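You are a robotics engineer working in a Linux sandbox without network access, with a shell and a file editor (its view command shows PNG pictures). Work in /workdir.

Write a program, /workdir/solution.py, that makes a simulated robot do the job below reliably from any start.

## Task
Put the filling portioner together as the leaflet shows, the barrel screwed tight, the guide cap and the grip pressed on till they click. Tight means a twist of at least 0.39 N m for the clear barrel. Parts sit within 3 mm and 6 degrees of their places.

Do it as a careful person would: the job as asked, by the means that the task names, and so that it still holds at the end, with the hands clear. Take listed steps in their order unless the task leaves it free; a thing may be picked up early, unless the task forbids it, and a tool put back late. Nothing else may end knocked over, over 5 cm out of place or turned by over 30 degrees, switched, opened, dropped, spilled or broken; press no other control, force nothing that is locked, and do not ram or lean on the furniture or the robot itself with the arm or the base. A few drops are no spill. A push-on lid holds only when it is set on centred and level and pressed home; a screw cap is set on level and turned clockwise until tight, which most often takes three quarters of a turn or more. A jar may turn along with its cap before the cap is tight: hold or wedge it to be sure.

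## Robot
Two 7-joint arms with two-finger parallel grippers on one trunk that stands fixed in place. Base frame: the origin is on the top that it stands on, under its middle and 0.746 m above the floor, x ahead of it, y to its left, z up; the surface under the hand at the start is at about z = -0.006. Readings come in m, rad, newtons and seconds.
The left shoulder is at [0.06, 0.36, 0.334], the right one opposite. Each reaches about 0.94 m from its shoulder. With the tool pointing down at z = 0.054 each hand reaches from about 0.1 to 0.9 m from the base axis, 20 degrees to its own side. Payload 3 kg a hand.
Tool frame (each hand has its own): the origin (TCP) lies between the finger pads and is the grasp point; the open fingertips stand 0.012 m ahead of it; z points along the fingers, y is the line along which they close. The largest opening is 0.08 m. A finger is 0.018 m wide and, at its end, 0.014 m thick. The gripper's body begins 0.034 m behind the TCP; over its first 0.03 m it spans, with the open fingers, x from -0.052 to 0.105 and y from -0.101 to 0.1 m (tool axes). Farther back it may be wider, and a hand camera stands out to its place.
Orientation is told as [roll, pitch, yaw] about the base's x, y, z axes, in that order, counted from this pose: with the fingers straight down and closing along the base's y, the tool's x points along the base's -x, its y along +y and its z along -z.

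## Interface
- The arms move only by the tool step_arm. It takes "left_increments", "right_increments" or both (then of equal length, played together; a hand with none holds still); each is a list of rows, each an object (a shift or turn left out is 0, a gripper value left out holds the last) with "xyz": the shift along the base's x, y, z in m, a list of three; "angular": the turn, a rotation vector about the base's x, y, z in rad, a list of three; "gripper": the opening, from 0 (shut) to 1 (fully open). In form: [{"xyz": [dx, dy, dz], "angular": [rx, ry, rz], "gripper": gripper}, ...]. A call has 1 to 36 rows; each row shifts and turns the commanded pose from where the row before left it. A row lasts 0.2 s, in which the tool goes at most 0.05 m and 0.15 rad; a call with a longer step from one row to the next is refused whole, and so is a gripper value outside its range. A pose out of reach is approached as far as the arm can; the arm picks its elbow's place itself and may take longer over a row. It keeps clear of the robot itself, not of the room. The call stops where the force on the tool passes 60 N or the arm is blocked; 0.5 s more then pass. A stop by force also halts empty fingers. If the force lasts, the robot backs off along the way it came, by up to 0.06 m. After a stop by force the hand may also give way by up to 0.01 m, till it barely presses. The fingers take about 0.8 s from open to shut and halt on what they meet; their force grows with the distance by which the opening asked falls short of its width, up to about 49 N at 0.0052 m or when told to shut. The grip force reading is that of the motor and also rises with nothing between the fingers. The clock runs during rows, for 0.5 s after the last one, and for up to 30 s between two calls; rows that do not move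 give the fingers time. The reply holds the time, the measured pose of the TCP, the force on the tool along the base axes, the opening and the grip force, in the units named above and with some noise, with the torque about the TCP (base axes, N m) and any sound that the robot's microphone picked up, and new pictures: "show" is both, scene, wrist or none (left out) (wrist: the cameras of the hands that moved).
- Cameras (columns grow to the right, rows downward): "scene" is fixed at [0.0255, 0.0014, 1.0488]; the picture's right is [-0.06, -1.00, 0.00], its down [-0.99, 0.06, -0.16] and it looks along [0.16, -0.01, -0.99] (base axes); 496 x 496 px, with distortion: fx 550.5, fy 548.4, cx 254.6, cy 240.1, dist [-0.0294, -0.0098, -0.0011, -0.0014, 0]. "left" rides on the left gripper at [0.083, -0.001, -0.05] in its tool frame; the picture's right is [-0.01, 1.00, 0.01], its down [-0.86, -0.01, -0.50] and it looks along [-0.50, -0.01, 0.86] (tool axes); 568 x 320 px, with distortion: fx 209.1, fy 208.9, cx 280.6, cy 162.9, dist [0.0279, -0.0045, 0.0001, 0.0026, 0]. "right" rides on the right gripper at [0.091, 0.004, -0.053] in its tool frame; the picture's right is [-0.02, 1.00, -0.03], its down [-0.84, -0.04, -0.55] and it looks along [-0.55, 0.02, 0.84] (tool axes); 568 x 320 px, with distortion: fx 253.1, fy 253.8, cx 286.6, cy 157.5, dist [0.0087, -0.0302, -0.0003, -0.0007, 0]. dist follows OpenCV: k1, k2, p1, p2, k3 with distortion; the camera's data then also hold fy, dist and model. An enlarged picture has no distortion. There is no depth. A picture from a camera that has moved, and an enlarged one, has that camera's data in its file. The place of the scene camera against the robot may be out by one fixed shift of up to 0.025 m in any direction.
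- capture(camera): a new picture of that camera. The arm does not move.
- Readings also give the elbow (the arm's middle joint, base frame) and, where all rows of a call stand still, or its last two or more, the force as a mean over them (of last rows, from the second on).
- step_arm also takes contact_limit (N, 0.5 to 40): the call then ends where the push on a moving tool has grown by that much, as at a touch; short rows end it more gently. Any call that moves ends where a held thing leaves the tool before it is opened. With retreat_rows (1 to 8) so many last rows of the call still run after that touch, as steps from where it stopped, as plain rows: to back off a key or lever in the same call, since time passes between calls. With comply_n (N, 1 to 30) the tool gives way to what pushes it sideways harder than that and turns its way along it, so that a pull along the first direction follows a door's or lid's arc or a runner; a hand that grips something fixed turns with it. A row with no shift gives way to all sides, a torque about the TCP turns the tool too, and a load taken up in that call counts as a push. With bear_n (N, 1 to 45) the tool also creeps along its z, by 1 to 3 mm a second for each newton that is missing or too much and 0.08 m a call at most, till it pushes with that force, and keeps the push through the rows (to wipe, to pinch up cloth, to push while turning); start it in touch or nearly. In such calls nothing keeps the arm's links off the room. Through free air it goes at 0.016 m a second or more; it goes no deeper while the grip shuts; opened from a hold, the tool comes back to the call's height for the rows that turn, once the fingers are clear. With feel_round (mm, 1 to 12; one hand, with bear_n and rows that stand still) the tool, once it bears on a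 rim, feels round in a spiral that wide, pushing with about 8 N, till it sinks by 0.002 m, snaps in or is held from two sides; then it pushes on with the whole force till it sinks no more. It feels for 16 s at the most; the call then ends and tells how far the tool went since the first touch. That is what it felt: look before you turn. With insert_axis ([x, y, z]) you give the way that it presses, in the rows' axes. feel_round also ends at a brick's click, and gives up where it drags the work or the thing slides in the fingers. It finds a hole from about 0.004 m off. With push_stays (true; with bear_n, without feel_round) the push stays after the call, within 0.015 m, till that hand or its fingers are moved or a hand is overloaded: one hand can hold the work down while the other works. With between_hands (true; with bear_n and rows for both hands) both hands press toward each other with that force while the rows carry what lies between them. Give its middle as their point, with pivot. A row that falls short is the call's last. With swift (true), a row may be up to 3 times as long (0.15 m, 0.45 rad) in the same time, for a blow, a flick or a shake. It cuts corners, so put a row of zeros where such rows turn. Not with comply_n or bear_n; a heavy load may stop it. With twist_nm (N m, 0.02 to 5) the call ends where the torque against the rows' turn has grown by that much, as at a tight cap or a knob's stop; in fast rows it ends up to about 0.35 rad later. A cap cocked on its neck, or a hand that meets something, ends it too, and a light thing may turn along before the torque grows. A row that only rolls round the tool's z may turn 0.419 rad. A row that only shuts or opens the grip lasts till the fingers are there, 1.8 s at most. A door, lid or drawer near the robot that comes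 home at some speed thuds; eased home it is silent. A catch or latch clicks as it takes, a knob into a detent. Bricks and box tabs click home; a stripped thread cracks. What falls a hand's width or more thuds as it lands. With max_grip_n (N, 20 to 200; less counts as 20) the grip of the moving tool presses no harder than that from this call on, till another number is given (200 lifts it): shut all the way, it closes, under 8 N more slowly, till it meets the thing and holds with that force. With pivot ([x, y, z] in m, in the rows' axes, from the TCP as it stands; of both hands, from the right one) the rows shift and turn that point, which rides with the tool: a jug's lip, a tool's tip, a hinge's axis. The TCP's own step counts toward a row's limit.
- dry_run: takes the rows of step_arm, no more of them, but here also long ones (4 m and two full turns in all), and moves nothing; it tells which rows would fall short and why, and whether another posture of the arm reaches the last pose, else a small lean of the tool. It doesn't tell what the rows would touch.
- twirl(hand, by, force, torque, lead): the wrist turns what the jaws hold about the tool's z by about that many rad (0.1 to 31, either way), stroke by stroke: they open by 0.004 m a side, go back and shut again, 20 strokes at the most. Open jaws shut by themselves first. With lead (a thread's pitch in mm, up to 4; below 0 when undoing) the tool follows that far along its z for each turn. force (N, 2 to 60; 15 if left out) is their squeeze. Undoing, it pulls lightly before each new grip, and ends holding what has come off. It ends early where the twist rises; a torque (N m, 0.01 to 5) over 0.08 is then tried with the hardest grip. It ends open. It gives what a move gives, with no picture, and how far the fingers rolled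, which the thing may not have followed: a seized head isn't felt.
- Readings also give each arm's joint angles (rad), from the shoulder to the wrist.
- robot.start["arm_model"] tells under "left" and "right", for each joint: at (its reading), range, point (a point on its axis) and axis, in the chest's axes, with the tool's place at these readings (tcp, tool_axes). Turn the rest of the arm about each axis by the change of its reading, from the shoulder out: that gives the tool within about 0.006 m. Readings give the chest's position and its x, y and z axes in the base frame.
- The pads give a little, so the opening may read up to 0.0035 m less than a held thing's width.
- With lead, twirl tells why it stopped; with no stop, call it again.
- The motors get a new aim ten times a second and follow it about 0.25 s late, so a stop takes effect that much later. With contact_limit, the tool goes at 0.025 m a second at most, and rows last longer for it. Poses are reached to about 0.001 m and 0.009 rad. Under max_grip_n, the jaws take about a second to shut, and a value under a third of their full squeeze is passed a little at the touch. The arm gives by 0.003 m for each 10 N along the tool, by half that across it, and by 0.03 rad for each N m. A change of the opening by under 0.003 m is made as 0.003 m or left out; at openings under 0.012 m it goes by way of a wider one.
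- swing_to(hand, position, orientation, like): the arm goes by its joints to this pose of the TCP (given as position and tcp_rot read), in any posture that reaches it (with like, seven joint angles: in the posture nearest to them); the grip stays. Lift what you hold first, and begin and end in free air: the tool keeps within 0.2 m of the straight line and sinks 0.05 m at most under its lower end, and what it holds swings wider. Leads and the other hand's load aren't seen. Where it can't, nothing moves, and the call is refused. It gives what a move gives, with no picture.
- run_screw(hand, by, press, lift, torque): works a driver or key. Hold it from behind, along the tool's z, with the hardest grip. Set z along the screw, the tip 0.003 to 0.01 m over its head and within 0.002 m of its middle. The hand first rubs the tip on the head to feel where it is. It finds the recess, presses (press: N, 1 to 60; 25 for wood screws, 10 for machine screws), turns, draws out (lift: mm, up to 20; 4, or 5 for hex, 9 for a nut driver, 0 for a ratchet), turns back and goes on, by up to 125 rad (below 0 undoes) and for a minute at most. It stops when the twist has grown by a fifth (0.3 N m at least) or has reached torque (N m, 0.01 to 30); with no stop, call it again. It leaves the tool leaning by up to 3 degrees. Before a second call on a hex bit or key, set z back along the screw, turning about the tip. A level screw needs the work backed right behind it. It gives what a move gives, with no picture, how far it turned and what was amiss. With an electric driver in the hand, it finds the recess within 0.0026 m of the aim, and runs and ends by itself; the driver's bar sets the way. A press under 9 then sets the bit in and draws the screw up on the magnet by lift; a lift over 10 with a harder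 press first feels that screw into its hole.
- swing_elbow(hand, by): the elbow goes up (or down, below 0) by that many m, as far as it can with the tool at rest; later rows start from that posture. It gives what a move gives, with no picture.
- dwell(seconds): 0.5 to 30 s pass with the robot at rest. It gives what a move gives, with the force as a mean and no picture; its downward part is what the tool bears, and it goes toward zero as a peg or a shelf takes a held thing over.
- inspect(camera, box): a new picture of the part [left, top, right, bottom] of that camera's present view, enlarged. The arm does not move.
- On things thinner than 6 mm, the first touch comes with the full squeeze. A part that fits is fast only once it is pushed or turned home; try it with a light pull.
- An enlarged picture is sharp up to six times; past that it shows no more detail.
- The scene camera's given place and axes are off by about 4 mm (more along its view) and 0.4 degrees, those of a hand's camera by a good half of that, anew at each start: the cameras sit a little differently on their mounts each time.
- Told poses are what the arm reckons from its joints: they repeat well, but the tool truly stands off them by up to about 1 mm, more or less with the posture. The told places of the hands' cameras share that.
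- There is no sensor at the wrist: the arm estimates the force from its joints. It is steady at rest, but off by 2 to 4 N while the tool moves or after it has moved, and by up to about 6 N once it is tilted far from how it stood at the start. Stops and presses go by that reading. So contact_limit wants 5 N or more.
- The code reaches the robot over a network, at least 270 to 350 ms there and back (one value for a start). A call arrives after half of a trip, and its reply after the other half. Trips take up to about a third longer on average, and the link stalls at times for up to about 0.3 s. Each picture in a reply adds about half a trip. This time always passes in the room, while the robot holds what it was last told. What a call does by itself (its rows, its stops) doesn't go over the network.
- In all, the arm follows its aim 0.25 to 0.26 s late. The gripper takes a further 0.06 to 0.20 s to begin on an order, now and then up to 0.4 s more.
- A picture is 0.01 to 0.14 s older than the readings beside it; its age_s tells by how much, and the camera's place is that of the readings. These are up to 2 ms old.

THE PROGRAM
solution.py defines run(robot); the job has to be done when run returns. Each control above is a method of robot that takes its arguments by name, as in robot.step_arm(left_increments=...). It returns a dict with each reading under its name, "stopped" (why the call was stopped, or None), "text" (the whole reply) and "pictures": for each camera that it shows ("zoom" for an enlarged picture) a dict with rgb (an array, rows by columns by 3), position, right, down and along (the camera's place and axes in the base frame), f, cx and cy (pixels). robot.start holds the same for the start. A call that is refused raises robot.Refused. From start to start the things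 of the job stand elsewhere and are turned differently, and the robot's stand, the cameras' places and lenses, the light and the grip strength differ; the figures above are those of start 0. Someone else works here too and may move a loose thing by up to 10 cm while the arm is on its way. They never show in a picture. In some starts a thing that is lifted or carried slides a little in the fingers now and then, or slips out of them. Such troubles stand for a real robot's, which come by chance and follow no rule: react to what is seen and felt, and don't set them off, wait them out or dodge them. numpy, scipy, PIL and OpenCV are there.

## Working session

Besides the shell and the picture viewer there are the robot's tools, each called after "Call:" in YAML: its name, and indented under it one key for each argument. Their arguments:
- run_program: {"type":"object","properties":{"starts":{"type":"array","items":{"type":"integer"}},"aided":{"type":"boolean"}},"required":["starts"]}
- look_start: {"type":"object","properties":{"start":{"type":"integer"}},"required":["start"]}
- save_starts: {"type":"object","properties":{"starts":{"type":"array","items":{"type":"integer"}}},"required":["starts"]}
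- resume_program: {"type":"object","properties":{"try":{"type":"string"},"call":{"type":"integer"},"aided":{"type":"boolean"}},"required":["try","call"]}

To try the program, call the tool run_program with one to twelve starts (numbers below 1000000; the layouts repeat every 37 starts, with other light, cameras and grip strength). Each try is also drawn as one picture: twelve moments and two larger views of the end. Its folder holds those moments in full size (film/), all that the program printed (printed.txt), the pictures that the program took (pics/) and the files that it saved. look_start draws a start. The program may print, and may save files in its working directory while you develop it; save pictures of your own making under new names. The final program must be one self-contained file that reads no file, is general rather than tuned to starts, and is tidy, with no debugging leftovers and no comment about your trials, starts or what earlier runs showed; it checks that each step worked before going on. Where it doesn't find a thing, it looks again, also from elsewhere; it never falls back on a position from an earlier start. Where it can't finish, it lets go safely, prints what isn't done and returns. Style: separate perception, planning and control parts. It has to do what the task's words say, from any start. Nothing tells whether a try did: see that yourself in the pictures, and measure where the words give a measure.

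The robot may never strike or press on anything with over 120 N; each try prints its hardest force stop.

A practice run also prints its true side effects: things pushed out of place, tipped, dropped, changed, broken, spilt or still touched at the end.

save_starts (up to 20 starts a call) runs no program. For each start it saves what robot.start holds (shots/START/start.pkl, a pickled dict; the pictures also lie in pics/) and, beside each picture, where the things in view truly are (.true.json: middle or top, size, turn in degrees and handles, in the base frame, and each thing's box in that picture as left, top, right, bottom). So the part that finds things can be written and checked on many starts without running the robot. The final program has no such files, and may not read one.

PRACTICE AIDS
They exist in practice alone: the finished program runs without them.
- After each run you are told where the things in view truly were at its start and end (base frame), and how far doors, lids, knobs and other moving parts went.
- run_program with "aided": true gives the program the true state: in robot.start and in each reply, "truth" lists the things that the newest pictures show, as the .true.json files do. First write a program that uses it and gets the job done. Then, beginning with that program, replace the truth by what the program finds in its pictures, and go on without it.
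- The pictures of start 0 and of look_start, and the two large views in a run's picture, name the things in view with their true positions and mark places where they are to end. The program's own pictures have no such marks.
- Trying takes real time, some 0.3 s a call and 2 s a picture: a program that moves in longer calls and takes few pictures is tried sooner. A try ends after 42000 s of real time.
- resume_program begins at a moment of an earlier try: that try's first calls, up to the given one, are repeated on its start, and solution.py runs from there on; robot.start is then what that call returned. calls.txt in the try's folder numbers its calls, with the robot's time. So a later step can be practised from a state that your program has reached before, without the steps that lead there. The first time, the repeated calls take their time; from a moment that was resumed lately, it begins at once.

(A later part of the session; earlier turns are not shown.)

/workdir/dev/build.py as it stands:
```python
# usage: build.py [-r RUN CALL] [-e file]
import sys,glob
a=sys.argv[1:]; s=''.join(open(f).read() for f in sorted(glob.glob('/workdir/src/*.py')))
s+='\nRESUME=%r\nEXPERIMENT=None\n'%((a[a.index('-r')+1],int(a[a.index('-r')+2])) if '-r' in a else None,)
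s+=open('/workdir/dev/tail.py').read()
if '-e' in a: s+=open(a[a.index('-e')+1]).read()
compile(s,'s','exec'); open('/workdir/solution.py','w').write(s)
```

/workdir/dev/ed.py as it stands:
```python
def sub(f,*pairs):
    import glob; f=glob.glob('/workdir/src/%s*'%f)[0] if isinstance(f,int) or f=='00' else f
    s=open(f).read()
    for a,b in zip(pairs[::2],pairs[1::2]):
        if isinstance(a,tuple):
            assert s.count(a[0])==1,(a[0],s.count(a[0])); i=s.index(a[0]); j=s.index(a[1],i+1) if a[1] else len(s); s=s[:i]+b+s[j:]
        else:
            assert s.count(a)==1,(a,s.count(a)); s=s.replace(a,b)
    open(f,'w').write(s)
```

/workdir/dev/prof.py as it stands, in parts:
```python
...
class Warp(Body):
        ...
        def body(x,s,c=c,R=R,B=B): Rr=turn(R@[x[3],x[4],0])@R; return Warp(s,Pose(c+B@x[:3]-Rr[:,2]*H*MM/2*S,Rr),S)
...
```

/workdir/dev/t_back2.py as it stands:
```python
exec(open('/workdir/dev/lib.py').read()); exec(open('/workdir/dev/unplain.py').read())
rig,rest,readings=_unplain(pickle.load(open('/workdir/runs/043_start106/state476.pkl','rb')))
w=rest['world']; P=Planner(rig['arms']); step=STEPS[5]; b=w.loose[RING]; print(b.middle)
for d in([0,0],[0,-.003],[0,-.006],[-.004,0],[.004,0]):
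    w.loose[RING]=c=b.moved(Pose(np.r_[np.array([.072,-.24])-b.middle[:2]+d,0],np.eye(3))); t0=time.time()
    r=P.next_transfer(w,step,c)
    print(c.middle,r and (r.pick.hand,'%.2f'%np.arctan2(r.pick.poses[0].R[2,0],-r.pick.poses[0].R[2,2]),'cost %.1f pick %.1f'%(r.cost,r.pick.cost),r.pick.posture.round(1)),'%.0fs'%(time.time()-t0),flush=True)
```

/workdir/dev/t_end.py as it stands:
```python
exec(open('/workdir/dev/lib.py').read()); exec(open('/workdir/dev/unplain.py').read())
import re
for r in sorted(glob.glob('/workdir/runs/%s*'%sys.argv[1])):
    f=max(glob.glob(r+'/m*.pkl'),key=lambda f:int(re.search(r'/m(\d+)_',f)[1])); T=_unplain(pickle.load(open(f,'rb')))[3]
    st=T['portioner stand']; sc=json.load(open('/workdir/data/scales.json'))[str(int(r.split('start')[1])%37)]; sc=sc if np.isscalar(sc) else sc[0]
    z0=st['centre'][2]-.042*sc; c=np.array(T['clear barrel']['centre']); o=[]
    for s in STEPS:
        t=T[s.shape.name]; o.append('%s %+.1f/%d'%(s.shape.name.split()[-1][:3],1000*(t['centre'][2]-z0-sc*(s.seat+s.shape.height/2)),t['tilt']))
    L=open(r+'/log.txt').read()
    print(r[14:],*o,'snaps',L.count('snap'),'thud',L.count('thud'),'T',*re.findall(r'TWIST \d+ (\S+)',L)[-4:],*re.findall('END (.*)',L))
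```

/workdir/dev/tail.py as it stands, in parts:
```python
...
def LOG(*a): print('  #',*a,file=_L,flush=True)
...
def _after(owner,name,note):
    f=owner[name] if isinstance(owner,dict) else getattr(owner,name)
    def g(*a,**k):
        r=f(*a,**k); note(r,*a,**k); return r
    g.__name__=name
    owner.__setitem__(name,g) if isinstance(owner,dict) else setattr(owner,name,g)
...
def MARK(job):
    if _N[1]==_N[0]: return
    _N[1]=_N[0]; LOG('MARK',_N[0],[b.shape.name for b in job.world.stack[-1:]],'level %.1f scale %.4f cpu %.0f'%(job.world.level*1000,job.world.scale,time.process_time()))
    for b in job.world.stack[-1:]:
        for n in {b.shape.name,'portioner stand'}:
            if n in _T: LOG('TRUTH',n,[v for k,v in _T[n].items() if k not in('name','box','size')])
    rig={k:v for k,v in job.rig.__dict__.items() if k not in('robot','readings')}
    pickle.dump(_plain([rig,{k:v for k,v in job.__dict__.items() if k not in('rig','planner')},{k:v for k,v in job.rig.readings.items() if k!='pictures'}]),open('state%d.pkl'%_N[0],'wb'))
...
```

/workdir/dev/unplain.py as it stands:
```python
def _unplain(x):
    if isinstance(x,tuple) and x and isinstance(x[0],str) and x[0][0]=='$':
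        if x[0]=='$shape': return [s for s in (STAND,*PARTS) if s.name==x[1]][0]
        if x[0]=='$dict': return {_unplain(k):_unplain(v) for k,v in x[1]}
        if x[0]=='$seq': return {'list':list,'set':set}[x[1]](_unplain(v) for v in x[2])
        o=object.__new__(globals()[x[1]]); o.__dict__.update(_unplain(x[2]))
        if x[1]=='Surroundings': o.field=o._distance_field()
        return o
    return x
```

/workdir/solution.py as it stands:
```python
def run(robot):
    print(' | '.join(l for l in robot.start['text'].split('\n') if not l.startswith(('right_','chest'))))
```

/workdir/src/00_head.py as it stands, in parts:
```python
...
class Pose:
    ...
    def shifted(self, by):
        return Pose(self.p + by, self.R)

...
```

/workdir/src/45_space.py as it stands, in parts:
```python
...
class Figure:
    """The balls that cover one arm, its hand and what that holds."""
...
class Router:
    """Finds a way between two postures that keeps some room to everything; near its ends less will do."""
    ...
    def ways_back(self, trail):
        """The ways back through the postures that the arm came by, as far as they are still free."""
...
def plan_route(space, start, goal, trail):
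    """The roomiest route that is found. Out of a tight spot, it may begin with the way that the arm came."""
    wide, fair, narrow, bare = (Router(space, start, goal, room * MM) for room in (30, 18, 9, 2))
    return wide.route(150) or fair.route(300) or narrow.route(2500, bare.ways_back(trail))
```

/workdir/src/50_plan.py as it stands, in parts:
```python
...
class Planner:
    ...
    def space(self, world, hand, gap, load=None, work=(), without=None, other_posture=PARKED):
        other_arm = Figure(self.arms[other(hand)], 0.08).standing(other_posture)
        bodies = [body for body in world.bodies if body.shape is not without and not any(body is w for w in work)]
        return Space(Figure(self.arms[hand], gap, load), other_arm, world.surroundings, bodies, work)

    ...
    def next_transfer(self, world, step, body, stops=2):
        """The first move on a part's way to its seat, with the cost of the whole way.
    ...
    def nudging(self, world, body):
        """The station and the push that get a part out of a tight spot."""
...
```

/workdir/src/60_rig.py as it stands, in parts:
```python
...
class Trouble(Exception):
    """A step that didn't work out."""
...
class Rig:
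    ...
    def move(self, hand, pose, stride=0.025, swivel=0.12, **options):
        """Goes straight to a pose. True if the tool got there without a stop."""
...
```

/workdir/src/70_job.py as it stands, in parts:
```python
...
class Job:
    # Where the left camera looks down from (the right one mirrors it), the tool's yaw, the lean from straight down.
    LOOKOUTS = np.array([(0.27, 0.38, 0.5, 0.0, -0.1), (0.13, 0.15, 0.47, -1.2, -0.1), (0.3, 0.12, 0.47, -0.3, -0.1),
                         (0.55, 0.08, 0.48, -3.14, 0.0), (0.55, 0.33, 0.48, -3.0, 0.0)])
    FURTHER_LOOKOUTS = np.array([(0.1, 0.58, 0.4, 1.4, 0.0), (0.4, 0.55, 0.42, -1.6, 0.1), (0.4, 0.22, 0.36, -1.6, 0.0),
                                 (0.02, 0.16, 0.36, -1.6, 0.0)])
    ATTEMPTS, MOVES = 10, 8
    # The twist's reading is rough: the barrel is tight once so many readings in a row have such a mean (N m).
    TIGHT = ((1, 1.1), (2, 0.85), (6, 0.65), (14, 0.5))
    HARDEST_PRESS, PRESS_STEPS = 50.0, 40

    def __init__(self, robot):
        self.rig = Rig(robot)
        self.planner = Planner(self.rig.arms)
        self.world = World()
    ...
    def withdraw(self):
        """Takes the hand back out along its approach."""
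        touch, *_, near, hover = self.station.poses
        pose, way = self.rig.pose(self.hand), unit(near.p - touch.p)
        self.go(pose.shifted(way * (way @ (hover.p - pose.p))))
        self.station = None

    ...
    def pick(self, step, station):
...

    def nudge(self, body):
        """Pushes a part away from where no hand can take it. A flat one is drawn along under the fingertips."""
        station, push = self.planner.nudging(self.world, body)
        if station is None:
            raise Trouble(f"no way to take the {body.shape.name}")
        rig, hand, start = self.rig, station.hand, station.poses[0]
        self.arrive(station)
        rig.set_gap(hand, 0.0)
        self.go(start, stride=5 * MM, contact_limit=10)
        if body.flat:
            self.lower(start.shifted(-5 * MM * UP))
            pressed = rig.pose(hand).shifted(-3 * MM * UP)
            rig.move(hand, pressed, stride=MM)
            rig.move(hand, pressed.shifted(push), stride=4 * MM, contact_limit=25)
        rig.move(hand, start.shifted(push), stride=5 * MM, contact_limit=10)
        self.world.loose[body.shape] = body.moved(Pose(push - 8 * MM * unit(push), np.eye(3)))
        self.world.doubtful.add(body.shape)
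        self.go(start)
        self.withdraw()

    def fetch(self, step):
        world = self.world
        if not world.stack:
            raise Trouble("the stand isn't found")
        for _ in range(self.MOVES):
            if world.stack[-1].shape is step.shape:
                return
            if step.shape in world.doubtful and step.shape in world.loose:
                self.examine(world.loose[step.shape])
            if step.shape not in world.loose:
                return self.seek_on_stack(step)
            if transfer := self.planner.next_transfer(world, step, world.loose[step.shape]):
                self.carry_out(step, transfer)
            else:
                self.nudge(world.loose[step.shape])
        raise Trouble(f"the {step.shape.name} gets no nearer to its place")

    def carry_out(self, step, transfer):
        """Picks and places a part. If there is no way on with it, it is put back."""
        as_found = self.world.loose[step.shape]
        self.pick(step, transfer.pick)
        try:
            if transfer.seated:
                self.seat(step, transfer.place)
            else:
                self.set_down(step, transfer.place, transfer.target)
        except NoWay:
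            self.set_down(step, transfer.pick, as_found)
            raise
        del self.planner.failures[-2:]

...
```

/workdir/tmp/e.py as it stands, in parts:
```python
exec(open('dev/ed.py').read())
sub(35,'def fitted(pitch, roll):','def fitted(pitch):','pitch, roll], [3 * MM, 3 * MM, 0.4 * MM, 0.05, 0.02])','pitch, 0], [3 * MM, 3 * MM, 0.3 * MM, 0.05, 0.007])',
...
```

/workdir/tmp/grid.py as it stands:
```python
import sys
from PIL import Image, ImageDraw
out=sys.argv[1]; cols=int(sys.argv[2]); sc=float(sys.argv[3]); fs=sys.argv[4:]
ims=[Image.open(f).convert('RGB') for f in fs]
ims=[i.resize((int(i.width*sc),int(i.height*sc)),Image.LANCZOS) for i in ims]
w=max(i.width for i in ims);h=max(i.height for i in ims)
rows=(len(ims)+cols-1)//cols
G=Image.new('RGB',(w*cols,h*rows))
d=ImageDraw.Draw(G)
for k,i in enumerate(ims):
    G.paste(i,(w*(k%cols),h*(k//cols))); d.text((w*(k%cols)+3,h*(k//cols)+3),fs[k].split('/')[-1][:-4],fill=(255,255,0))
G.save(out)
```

```bash
cd /workdir && python3 - <<'E'
import glob,re
for f in sorted(glob.glob('runs/0[34]*/log.txt')):
    if int(f[5:8])<33: continue
    L=[l.strip() for l in open(f) if re.match(r'\s+# (PLAN|TROUBLE|MARK)',l) and 'refused' not in l]
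    seen=set()
    for a,b in zip(L,L[1:]+['# end']):
        if a.startswith('# PLAN') and float(a.split()[-1])>(4.5 if 'seated' in a else 7.5):
            s=re.sub(r'\[.*|\d+ ','',b[2:])[:48] if 'TROUBLE' in b else 'ok'
            key=(a.split(' tilt')[0],s)
            if key in seen: continue
            seen.add(key); print(f[5:8],f.split('start')[1][:-8],re.sub(r' -> \S+','',a[7:]),'=>',s)
E
export OMP_NUM_THREADS=1; sed -i 's/^for d in.*/for d in([0,0],[0,-.003]):/' dev/t_back2.py; echo "    s,p=P.nudging(w,c); print('  nudge',s and (s.hand,round(s.cost,1),s.posture.round(1),p))" >> dev/t_back2.py; python3 dev/t_back2.py | grep nudge
```

```text
033 26 steel nozzle tilt 0 right lean -0.59 seated cost 7.4 => TROUBLE the right hand was held up 
033 26 steel nozzle tilt 0 right lean 0.75 seated cost 8.2 => ok
034 28 clear barrel tilt 94 left lean -0.00 to tilt 0 cost 10.5 => ok
034 29 clear barrel tilt 94 right lean 0.40 to tilt 0 cost 8.5 => TROUBLE the right hand was held up 
034 29 clear barrel tilt 94 left lean -0.00 to tilt 0 cost 10.9 => TROUBLE the left hand was held up 
034 76 clear barrel tilt 94 left lean 0.75 to tilt 0 cost 8.6 => ok
034 83 red piston grip tilt 0 right lean -0.59 seated cost 9.6 => ok
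034 91 clear barrel tilt 94 right lean 0.00 to tilt 94 cost 10.6 => ok
034 91 blue piston ring tilt 0 left lean -0.59 seated cost 7.6 => TROUBLE the left hand was held up 
034 91 blue piston ring tilt 0 right lean 0.90 seated cost 7.6 => TROUBLE the right hand was held up 
034 91 blue piston ring tilt 0 left lean -0.59 seated cost 8.1 => TROUBLE the blue piston ring isn't seen on the p
038 83 red piston grip tilt 0 right lean -0.59 seated cost 9.7 => ok
039 28 clear barrel tilt 94 left lean -0.00 to tilt 0 cost 7.8 => ok
039 29 clear barrel tilt 94 right lean 0.00 to tilt 94 cost 8.0 => ok
040 106 white seal ring tilt 0 right lean -0.59 seated cost 7.0 => TROUBLE the fingers missed the white seal ring 
040 106 clear barrel tilt 94 right lean -0.40 to tilt 94 cost 9.1 => ok
040 106 blue piston ring tilt 0 right lean -0.59 seated cost 8.6 => ok
040 98 blue piston ring tilt 0 right lean -0.40 seated cost 7.5 => TROUBLE the right arm stopped on its way 
040 98 blue piston ring tilt 0 left lean 0.90 seated cost 9.9 => TROUBLE the left arm can't go on its way 
043 106 white seal ring tilt 0 right lean -0.59 seated cost 9.0 => TROUBLE the right hand was held up 
043 106 clear barrel tilt 94 right lean -0.40 to tilt 94 cost 9.1 => ok
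043 77 clear barrel tilt 94 left lean -0.00 to tilt 0 cost 8.4 => ok
048 109 clear barrel tilt 94 left lean 0.00 to tilt 94 cost 7.8 => ok
049 1002 clear barrel tilt 94 left lean -0.00 to tilt 0 cost 9.0 => ok
049 1005 blue piston ring tilt 0 left lean 0.90 seated cost 5.3 => ok
049 1008 red piston grip tilt 0 right lean -0.59 seated cost 11.3 => ok
  nudge ('left', np.float64(6.0), array([ 1.2,  0.6,  0.1,  1.9, -2. , -0.4,  1.3]), array([0.092, 0.092, 0.   ]))
  nudge ('left', np.float64(5.7), array([ 1.2,  0.6,  0.1,  1.9, -2.2, -0.4,  1.4]), array([0.092, 0.092, 0.   ]))
```

```bash
cd /workdir && python3 - <<'E'
exec(open('dev/ed.py').read())
sub(45,'(30, 18, 9, 2)','(30, 18, 9, 0)')
sub(70,'''    def nudge(self, body):
''','''    def nudge(self, body, station, push):
''',
'''"""Pushes a part away from where no hand can take it. A flat''','''"""Pushes a part away from where it is hard to take. A flat''',
'''        station, push = self.planner.nudging(self.world, body)
        if station is None:
            raise Trouble(f"no way to take the {body.shape.name}")
''','',
'''            if transfer := self.planner.next_transfer(world, step, world.loose[step.shape]):
                self.carry_out(step, transfer)
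            else:
                self.nudge(world.loose[step.shape])
        raise Trouble(f"the {step.shape.name} gets no nearer to its place")
''','''            self.bring_nearer(step, world.loose[step.shape])
        raise Trouble(f"the {step.shape.name} gets no nearer to its place")

    def bring_nearer(self, step, body):
        """Makes one move with a loose part: a push where there is no pick, or where that is easier for a flat part."""
        transfer = self.planner.next_transfer(self.world, step, body)
        if transfer is None or body.flat and transfer.pick.cost > self.planner.EASY:
            station, push = self.planner.nudging(self.world, body)
            if station and (transfer is None or station.cost < transfer.pick.cost):
                return self.nudge(body, station, push)
        if transfer is None:
            raise Trouble(f"no way to take the {step.shape.name}")
        self.carry_out(step, transfer)
''')
E
cat >> dev/tail.py <<'E'
_after(Planner,'nudging',lambda r,P,w,body:LOG('NUDGE',body.shape.name,r[0] and (r[0].hand,round(float(r[0].cost),1),r[1])))
E
python3 dev/build.py
```

```text
(no output)
```

Call:
run_program:
  starts: [2030,2067,91,98]
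  aided: true

```text
start 2030: the program ran to its end; ended at 1517 s after 665 calls; force stops 0; side effects: none; picture: runs/067_start2030/film.png
truly, at the start (base frame, m): portioner stand middle [0.183, 0.007, 0.034], turned -96.0 degrees; steel nozzle middle [0.317, 0.032, 0.011], turned 173.0 degrees; red valve middle [0.413, 0.137, 0.0], turned 121.0 degrees; white seal ring middle [0.174, 0.359, -0.004], turned -81.0 degrees; piston middle [0.156, -0.207, 0.045], turned 167.0 degrees; blue piston ring middle [0.072, -0.24, -0.005], turned -73.0 degrees; brass portion sleeve middle [0.367, 0.067, 0.0], turned -67.0 degrees; clear barrel middle [0.148, 0.195, 0.019], turned 125.0 degrees; black guide cap middle [0.309, -0.266, -0.001], turned -110.0 degrees; red piston grip middle [0.224, -0.267, 0.007], turned -159.0 degrees; portioner leaflet middle [0.59, 0.005, 0.119], turned -91.0 degrees; drying block middle [0.29, 0.2, 0.008], turned -103.0 degrees
truly, at the end (base frame, m): portioner stand middle [0.184, 0.006, 0.034], turned -96.0 degrees; blue piston ring middle [0.173, 0.007, 0.112], turned 158.0 degrees; brass portion sleeve middle [0.174, 0.007, 0.185], turned 53.0 degrees; clear barrel middle [0.173, 0.007, 0.117], turned -42.0 degrees; black guide cap middle [0.173, 0.007, 0.168], turned -159.0 degrees; red piston grip middle [0.173, 0.007, 0.213], turned 111.0 degrees
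T 298 the left hand was held up
T 344 swing_to was refused: it found no way there; nothing moved
T 345 swing_to was refused: it found no way there; nothing moved
T 346 swing_to was refused: it found no way there; nothing moved
T 347 the right arm can't go on its way
T 386 no free way for the left arm
T 429 the left hand was held up
T 470 swing_to was refused: it found no way there; nothing moved
T 471 swing_to was refused: it found no way there; nothing moved
T 472 swing_to was refused: it found no way there; nothing moved
T 473 swing_to was refused: it found no way there; nothing moved
T 474 the left arm can't go on its way

start 2067: the program ran to its end; ended at 1192 s after 563 calls; force stops 0; side effects: none; picture: runs/067_start2067/film.png
truly, at the start (base frame, m): portioner stand middle [0.183, 0.007, 0.034], turned -96.0 degrees; steel nozzle middle [0.317, 0.032, 0.011], turned 173.0 degrees; red valve middle [0.413, 0.137, 0.0], turned 121.0 degrees; white seal ring middle [0.174, 0.359, -0.004], turned -81.0 degrees; piston middle [0.156, -0.207, 0.045], turned 167.0 degrees; blue piston ring middle [0.072, -0.24, -0.005], turned -73.0 degrees; brass portion sleeve middle [0.367, 0.067, 0.0], turned -67.0 degrees; clear barrel middle [0.148, 0.195, 0.019], turned 125.0 degrees; black guide cap middle [0.309, -0.266, -0.001], turned -110.0 degrees; red piston grip middle [0.224, -0.267, 0.007], turned -159.0 degrees; portioner leaflet middle [0.59, 0.005, 0.119], turned -91.0 degrees; small bamboo basket middle [0.435, -0.618, 0.015], turned -94.0 degrees
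truly, at the end (base frame, m): portioner stand middle [0.178, 0.016, 0.034], turned -92.0 degrees; brass portion sleeve middle [0.169, 0.017, 0.185], turned 68.0 degrees; clear barrel middle [0.168, 0.016, 0.117], turned -174.0 degrees; black guide cap middle [0.168, 0.016, 0.168], turned -161.0 degrees; red piston grip middle [0.169, 0.017, 0.212], turned 89.0 degrees
T 337 the blue piston ring isn't seen on the portioner
T 379 swing_to was refused: it found no way there; nothing moved
T 380 swing_to was refused: it found no way there; nothing moved
T 381 swing_to was refused: it found no way there; nothing moved
T 386 the right hand was held up
T 438 swing_to was refused: it found no way there; nothing moved

start 91: the program ran to its end; ended at 1060 s after 541 calls; force stops 0; side effects: none; picture: runs/067_start91/film.png
truly, at the start (base frame, m): portioner stand middle [0.282, -0.084, 0.041], turned 161.0 degrees; steel nozzle middle [0.308, 0.21, 0.018], turned 34.0 degrees; red valve middle [0.369, 0.143, 0.007], turned 101.0 degrees; white seal ring middle [0.403, 0.537, 0.003], turned -143.0 degrees; piston middle [0.393, -0.083, 0.053], turned -47.0 degrees; blue piston ring middle [0.055, -0.242, 0.003], turned -152.0 degrees; brass portion sleeve middle [0.352, 0.305, 0.007], turned 59.0 degrees; clear barrel middle [0.066, 0.163, 0.027], turned 164.0 degrees; black guide cap middle [0.192, 0.087, 0.006], turned -83.0 degrees; red piston grip middle [0.336, -0.313, 0.015], turned -141.0 degrees; portioner leaflet middle [0.577, 0.083, 0.135], turned -89.0 degrees; drying block middle [0.216, 0.307, 0.016], turned -101.0 degrees
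truly, at the end (base frame, m): portioner stand middle [0.283, -0.085, 0.041], turned 158.0 degrees; blue piston ring middle [0.287, -0.076, 0.121], turned 44.0 degrees; brass portion sleeve middle [0.287, -0.075, 0.195], turned -6.0 degrees; clear barrel middle [0.287, -0.075, 0.126], turned 43.0 degrees; black guide cap middle [0.287, -0.075, 0.178], turned -129.0 degrees; red piston grip middle [0.287, -0.075, 0.223], turned -45.0 degrees
T 274 the blue piston ring isn't seen on the portioner
T 419 the right hand was held up

start 98: the program ran to its end; ended at 1482 s after 700 calls; force stops 2, the hardest at 64 N; side effects: none; picture: runs/067_start98/film.png
truly, at the start (base frame, m): portioner stand middle [0.39, 0.216, 0.039], turned 119.0 degrees; red valve middle [0.349, 0.477, 0.007], turned 177.0 degrees; white seal ring middle [0.448, 0.603, 0.003], turned -180.0 degrees; piston middle [0.38, 0.364, 0.05], turned -58.0 degrees; blue piston ring middle [0.001, -0.082, 0.003], turned 144.0 degrees; brass portion sleeve middle [0.207, 0.232, 0.007], turned -106.0 degrees; clear barrel middle [0.284, 0.652, 0.026], turned -168.0 degrees; black guide cap middle [0.274, -0.02, 0.006], turned 90.0 degrees; red piston grip middle [0.33, 0.084, 0.014], turned 91.0 degrees; portioner leaflet middle [0.6, 0.25, 0.141], turned -92.0 degrees; drying block middle [0.27, 0.474, 0.015], turned -92.0 degrees
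truly, at the end (base frame, m): portioner stand middle [0.39, 0.215, 0.039], turned 119.0 degrees; piston middle [0.399, 0.22, 0.153], turned -60.0 degrees; blue piston ring middle [0.399, 0.22, 0.113], turned 139.0 degrees; brass portion sleeve middle [0.399, 0.22, 0.183], turned -151.0 degrees; clear barrel middle [0.398, 0.22, 0.118], turned -130.0 degrees; black guide cap middle [0.398, 0.22, 0.167], turned 90.0 degrees; red piston grip middle [0.399, 0.22, 0.209], turned 102.0 degrees
T 153 the white seal ring isn't seen where it should be
T 346 the blue piston ring isn't seen on the portioner
T 392 swing_to was refused: it found no way there; nothing moved
T 432 the blue piston ring isn't seen on the portioner
T 513 the blue piston ring isn't seen on the portioner
T 583 swing_to was refused: it found no way there; nothing moved
```

```bash
cd /workdir; for s in 2030 2067 91 98; do echo "== $s"; grep -E "# (PLAN|NUDGE).*(ring)|TROUBLE|out of reach|left the tool" runs/067_start$s/log.txt | grep -v refused | sed -E "s/\[.[a-z_]+', .*//; s/^([0-9]+ [a-z_]+ [lr]) [0-9.]+ [^[]*(\[[^]]*\]).*(out of reach).*(\(row.*)/\1 \2 \4/; s/^([0-9]+) .*left the tool.*/\1 slip/" | cut -c1-150; done
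```

```text
== 2030
  # NUDGE white seal ring ('right', 4.6, array([0.08, 0.02, 0.  ]))
  # PLAN white seal ring tilt 0 right lean -0.20 -> -0.20 seated cost 1.7
  # PLAN blue piston ring tilt 0 left lean -0.59 -> -0.59 seated cost 10.9
  # NUDGE blue piston ring ('left', 6.2, array([0.09, 0.09, 0.  ]))
297 step_ l [  81.9 -236.3   83.6] (row 8: the arm would meet the robot's body; short by 0.003 m and 0.0 rad) 
298 step_ l [  81.8 -236.4   83.6] (row 1: the arm would meet the robot's body; short by 0.005 m and 0.0 rad) 
  # TROUBLE 298 the left hand was held up 
  # PLAN blue piston ring tilt 0 left lean -0.59 -> -0.59 seated cost 9.0
  # NUDGE blue piston ring ('right', 6.4, array([0.06, 0.06, 0.  ]))
347 step_ r [ 128.2 -256.9  102.7] (row 1: the arm would meet the robot's body; short by 0.016 m and 0.052 rad) 
  # TROUBLE 347 the right arm can't go on its way 
  # PLAN blue piston ring tilt 0 left lean -0.59 -> -0.59 seated cost 8.7
  # NUDGE blue piston ring ('left', 7.5, array([0.02, 0.08, 0.  ]))
  # TROUBLE 386 no free way for the left arm 
  # PLAN blue piston ring tilt 0 left lean -0.59 -> -0.59 seated cost 10.8
  # NUDGE blue piston ring ('left', 7.7, array([0.04, 0.07, 0.  ]))
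428 step_ l [  80.5 -228.2   91.5] (row 7: the arm would meet the robot's body; short by 0.005 m and 0.0 rad) 
429 step_ l [  80.4 -228.2   91.5] (row 1: the arm would meet the robot's body; short by 0.005 m and 0.0 rad) 
  # TROUBLE 429 the left hand was held up 
  # PLAN blue piston ring tilt 0 left lean -0.59 -> -0.59 seated cost 9.7
  # NUDGE blue piston ring ('left', 7.8, array([0.04, 0.07, 0.  ]))
474 step_ l [ 115.5 -246.7  109.9] (row 2: the arm would meet the robot's body; short by 0.02 m and 0.07 rad) 
  # TROUBLE 474 the left arm can't go on its way 
  # PLAN blue piston ring tilt 0 left lean -0.59 -> -0.59 seated cost 10.7
  # NUDGE blue piston ring ('right', 3.8, array([0.  , 0.05, 0.  ]))
  # PLAN blue piston ring tilt 0 left lean -0.20 -> -0.20 seated cost 2.5
== 2067
  # NUDGE white seal ring ('right', 4.5, array([0.09, 0.  , 0.  ]))
  # PLAN white seal ring tilt 0 right lean 0.40 -> 0.40 seated cost 1.8
  # PLAN blue piston ring tilt 0 left lean -0.59 -> -0.59 seated cost 7.7
  # NUDGE blue piston ring ('left', 5.5, array([0.11, 0.06, 0.  ]))
  # TROUBLE 337 the blue piston ring isn't seen on the portioner 
  # PLAN blue piston ring tilt 0 right lean -0.59 -> -0.59 seated cost 5.0
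385 step_ r [  72.9 -201.5   55.6] (row 3: the arm would meet the robot's body; short by 0.022 m and 0.0 rad) 
386 step_ r [  72.9 -201.5   55.6] (row 1: the arm would meet the robot's body; short by 0.022 m and 0.0 rad) 
  # TROUBLE 386 the right hand was held up 
  # PLAN blue piston ring tilt 0 left lean -0.59 -> -0.59 seated cost 5.3
== 91
  # PLAN white seal ring tilt 0 left lean 0.00 -> 0.00 seated cost 0.2
  # PLAN blue piston ring tilt 0 left lean -0.59 -> -0.59 seated cost 9.3
  # NUDGE blue piston ring ('left', 4.3, array([0.07, 0.11, 0.  ]))
  # TROUBLE 274 the blue piston ring isn't seen on the portioner 
  # PLAN blue piston ring tilt 0 left lean 0.00 -> 0.00 seated cost 1.0
419 slip
  # TROUBLE 419 the right hand was held up 
== 98
  # PLAN white seal ring tilt 0 left lean 0.00 -> 0.00 seated cost 0.4
  # TROUBLE 153 the white seal ring isn't seen where it should be 
  # PLAN blue piston ring tilt 0 right lean -0.40 -> -0.40 seated cost 7.9
  # NUDGE blue piston ring ('left', 4.8, array([0.13, 0.  , 0.  ]))
  # TROUBLE 346 the blue piston ring isn't seen on the portioner 
  # PLAN blue piston ring tilt 0 right lean -0.59 -> -0.59 seated cost 8.2
  # NUDGE blue piston ring ('left', 4.5, array([ 0.13, -0.03,  0.  ]))
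  # TROUBLE 432 the blue piston ring isn't seen on the portioner 
  # PLAN blue piston ring tilt 0 right lean -0.40 -> -0.40 seated cost 5.8
  # NUDGE blue piston ring ('right', 3.0, array([0.13, 0.  , 0.  ]))
  # TROUBLE 513 the blue piston ring isn't seen on the portioner 
  # PLAN blue piston ring tilt 0 right lean -0.40 -> -0.40 seated cost 6.2
  # NUDGE blue piston ring ('right', 6.6, array([ 0.13, -0.03,  0.  ]))
```

```bash
cd /workdir && for s in 2030 2067 91 98; do echo "== $s"; grep -E "MOVED blue" runs/067_start$s/log.txt | cut -c28-100 | head -5; done; n=$(grep -n "TROUBLE 346" runs/067_start98/log.txt | cut -d: -f1); head -$n runs/067_start98/log.txt | grep " step_ " | tail -11 | head -9 | sed -E 's/ T .*gap/ gap/; s/ q \[[^]]*\]//; s/ +/ /g' | cut -c1-170
```

```text
== 2030
[0.072, -0.24, -0.005] [0.072, -0.196, -0.004] 2
== 2067
[0.072, -0.241, -0.005] [0.074, -0.233, -0.005] 0
== 91
[0.055, -0.242, 0.003] [0.107, -0.13, 0.017] 74
[0.107, -0.13, 0.017] [0.108, -0.126, 0.02] 72
[0.108, -0.126, 0.02] [0.044, -0.239, 0.023] 72
== 98
[0.002, -0.08, 0.003] [0.008, -0.083, 0.003] 0
[0.001, -0.108, 0.063] [-0.041, -0.095, 0.068] 8
324 step_ l 664.8 {'max_grip_n': 200.0} [ 10.7 -82.8 127. ] [-0. -0.4 2.62] F [-1.4, -0.8, -0.7] gap 0.0 28.6 
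325 step_ l 669.8 {'contact_limit': 10} [ 10.9 -83.2 26. ] [-0. -0.4 2.62] F [0.3, -2.2, -1.0] gap 0.0 29.1 
326 step_ l 671.5 {'contact_limit': 8} [ 10.8 -82.9 22.2] [-0. -0.4 2.62] F [-0.4, -2.4, 0.0] gap 0.0 28.6 stopped in row 5 (left hand): the force on the tool changed by 
327 step_ l 672.9 [ 10.8 -83. 22.1] [-0. -0.4 2.62] F [-0.1, 0.0, 8.4] gap 0.0 28.9 
328 step_ l 680.3 {'contact_limit': 25} [139.7 -83.3 19.4] [-0. -0.4 2.62] F [0.1, -2.2, 0.3] gap 0.0 29.0 
329 step_ l 681.5 {'contact_limit': 10} [139.2 -82.9 26.7] [-0. -0.4 2.62] F [0.2, 0.2, -1.7] gap 0.0 28.5 
330 step_ l 683.5 [ 9.4 -83. 26.6] [-0. -0.4 2.62] F [0.4, 0.0, -0.7] gap 0.0 29.1 
331 step_ l 685.3 [ 8.3 -82.6 126.9] [-0. -0.4 2.62] F [-1.3, -0.1, 0.7] gap 0.0 29.0 
335 step_ l 694.0 {'max_grip_n': 200.0} [ 158.8 -104.1 136. ] [-0. -0.3 2.62] F [-0.1, -0.9, -0.8] gap 79.9 0.1 
```

```bash
cd /workdir && python3 - <<'E'
exec(open('dev/ed.py').read())
sub(70,'''    def nudge(self, body, station, push):
        """Pushes a part away from where it is hard to take. A flat one is drawn along under the fingertips."""
''','''    def nudge(self, body):
        """Pushes a part away from where no hand can take it. A flat one is drawn along under the fingertips."""
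        station, push = self.planner.nudging(self.world, body)
        if station is None:
            raise Trouble(f"no way to take the {body.shape.name}")
''',
('            self.bring_nearer(step, world.loose[step.shape])','    def carry_out'),
'''            if transfer := self.planner.next_transfer(world, step, world.loose[step.shape]):
                self.carry_out(step, transfer)
            else:
                self.nudge(world.loose[step.shape])
        raise Trouble(f"the {step.shape.name} gets no nearer to its place")

''',
'''        self.go(start)
        self.withdraw()
''','''        if body.flat:
            start = station.poses[1]
            rig.move(hand, start.shifted(push))
        self.go(start, slack=0.01)
        self.withdraw()
''',
'ATTEMPTS, MOVES = 10, 8','ATTEMPTS, MOVES = 15, 8')
E
diff -r /tmp/src_bak5 src | grep -c '^[<>]'
cat > dev/x_noway.py <<'E'
_pr=plan_route; _F={'load':0}
def plan_route(space,start,goal,trail):
    loaded=space.figure.jaw_count>Figure(space.arm,0.03).jaw_count+5
    if loaded:
        _F['load']+=1
        if _F['load'] in(1,5,7): LOG('FORCED no way'); _F['back']=1; return None
    elif _F.pop('back',0):
        w=Router(space,start,goal,0.0).ways_back(trail); LOG('FORCED back',len(w)-1,'of',len(trail)); w=w[:5][-1]
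        return w[2:]+_pr(space,w[-1],goal,trail)
    return _pr(space,start,goal,trail)
E
python3 dev/build.py -e dev/x_noway.py
```

```text
66
```

Call:
run_program:
  starts: [2031]
  aided: true

```text
start 2031: the program ran to its end; ended at 1414 s after 697 calls; force stops 0; side effects: none; picture: runs/068_start2031/film.png
truly, at the start (base frame, m): portioner stand middle [0.346, -0.072, 0.041], turned -75.0 degrees; steel nozzle middle [0.376, -0.194, 0.019], turned 164.0 degrees; red valve middle [0.369, 0.035, 0.009], turned 132.0 degrees; white seal ring middle [0.503, 0.238, 0.005], turned -2.0 degrees; piston middle [0.231, -0.174, 0.053], turned -46.0 degrees; blue piston ring middle [0.248, -0.431, 0.004], turned 69.0 degrees; brass portion sleeve middle [0.445, -0.192, 0.009], turned 6.0 degrees; clear barrel middle [0.394, 0.184, 0.028], turned -132.0 degrees; black guide cap middle [0.433, -0.335, 0.008], turned -11.0 degrees; portioner leaflet middle [0.597, -0.062, 0.135], turned -95.0 degrees; drying block middle [0.283, 0.151, 0.017], turned -95.0 degrees; small bamboo basket middle [0.25, -0.668, 0.027], turned 10.0 degrees
truly, at the end (base frame, m): portioner stand middle [0.345, -0.073, 0.041], turned -75.0 degrees; piston middle [0.336, -0.075, 0.158], turned -76.0 degrees; blue piston ring middle [0.336, -0.075, 0.117], turned -21.0 degrees; brass portion sleeve middle [0.336, -0.075, 0.189], turned -39.0 degrees; clear barrel middle [0.336, -0.075, 0.122], turned 17.0 degrees; black guide cap middle [0.336, -0.075, 0.172], turned 0.0 degrees; red piston grip middle [0.336, -0.075, 0.215], turned 24.0 degrees
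T 48 no free way for the left arm
T 145 no free way for the right arm
T 206 no free way for the left arm
T 514 the blue piston ring doesn't sit right
T 561 the blue piston ring doesn't sit right
```

```bash
cd /workdir && python3 dev/t_end.py 068; grep -E "FORCED|MOVED|TROUBLE|measure seat blue" runs/068_start2031/log.txt | sed -E "s/\[.[a-z_]+', .*//; s/ +/ /g" | cut -c1-140; ls runs/068_start2031/m*seat_blue*.jpg; python3 tmp/grid.py tmp/a.png 2 0.8 runs/068_start2031/m*seat_blue*.jpg
```

```text
068_start2031 noz +0.9/0 val +0.6/0 rin -0.1/0 bar -0.0/0 pis -0.1/0 rin -0.6/0 cap +0.6/0 sle +0.8/0 gri +0.1/0 snaps 2 thud 0 T 0.72 1.0 cpu 165
 # FORCED no way
 # TROUBLE 48 no free way for the left arm 
 # FORCED back 16 of 16
 # FORCED no way
 # TROUBLE 145 no free way for the right arm 
 # FORCED back 16 of 16
 # MOVED clear barrel [0.394, 0.184, 0.028] [0.382, 0.194, 0.028] 94
 # FORCED no way
 # TROUBLE 206 no free way for the left arm 
 # MOVED clear barrel [0.382, 0.194, 0.028] [0.379, 0.197, 0.028] 94
 # FORCED back 16 of 16
 # MOVED clear barrel [0.438, 0.214, 0.028] [0.438, 0.218, 0.028] 94
 # measure seat blue piston ring [ 0.14 -0.55 2.45 0. ] tilt 8 sup 0.87 scale 0.9867 bottom 113.7 ERR [ 0.28 -0.15 0.57] 8
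 # measure seat blue piston ring [-0.66 -0.17 2.7 0. ] tilt 7 sup 0.84 scale 0.9870 bottom 113.6 ERR [ 0.42 -0.35 0.4 ] 8
 # TROUBLE 514 the blue piston ring doesn't sit right 
 # measure seat blue piston ring [-0.53 0.01 1.99 0. ] tilt 7 sup 0.88 scale 0.9891 bottom 112.8 ERR [-0.79 -0.6 -0.49] 8
 # TROUBLE 561 the blue piston ring doesn't sit right 
 # measure seat blue piston ring [0.06 0.55 1.4 0. ] tilt 1 sup 0.82 scale 0.9875 bottom 113.8 ERR [-0.36 -0.09 1.61] 0
runs/068_start2031/m502_seat_blue_piston_ring.jpg
runs/068_start2031/m514_seat_blue_piston_ring.jpg
runs/068_start2031/m561_seat_blue_piston_ring.jpg
runs/068_start2031/m607_seat_blue_piston_ring.jpg
```

View /workdir/tmp/a.png

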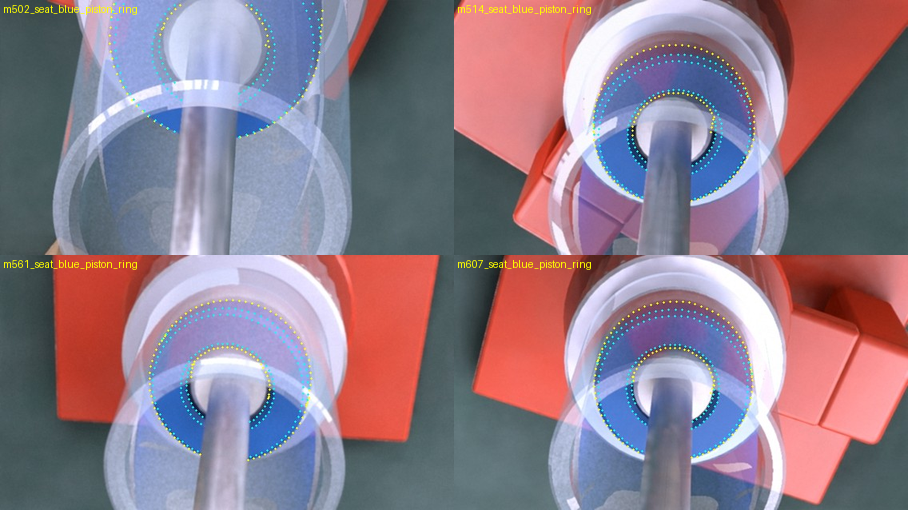

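```bash
cd /workdir && cat src/*.py > solution.py && python3 -m py_compile solution.py && cp solution.py /tmp/final_v2.py && awk 'length>130' solution.py | wc -l; python3 -c "print([(s,s%37) for s in range(3021,3033)])"
```

```text
0
[(3021, 24), (3022, 25), (3023, 26), (3024, 27), (3025, 28), (3026, 29), (3027, 30), (3028, 31), (3029, 32), (3030, 33), (3031, 34), (3032, 35)]
```

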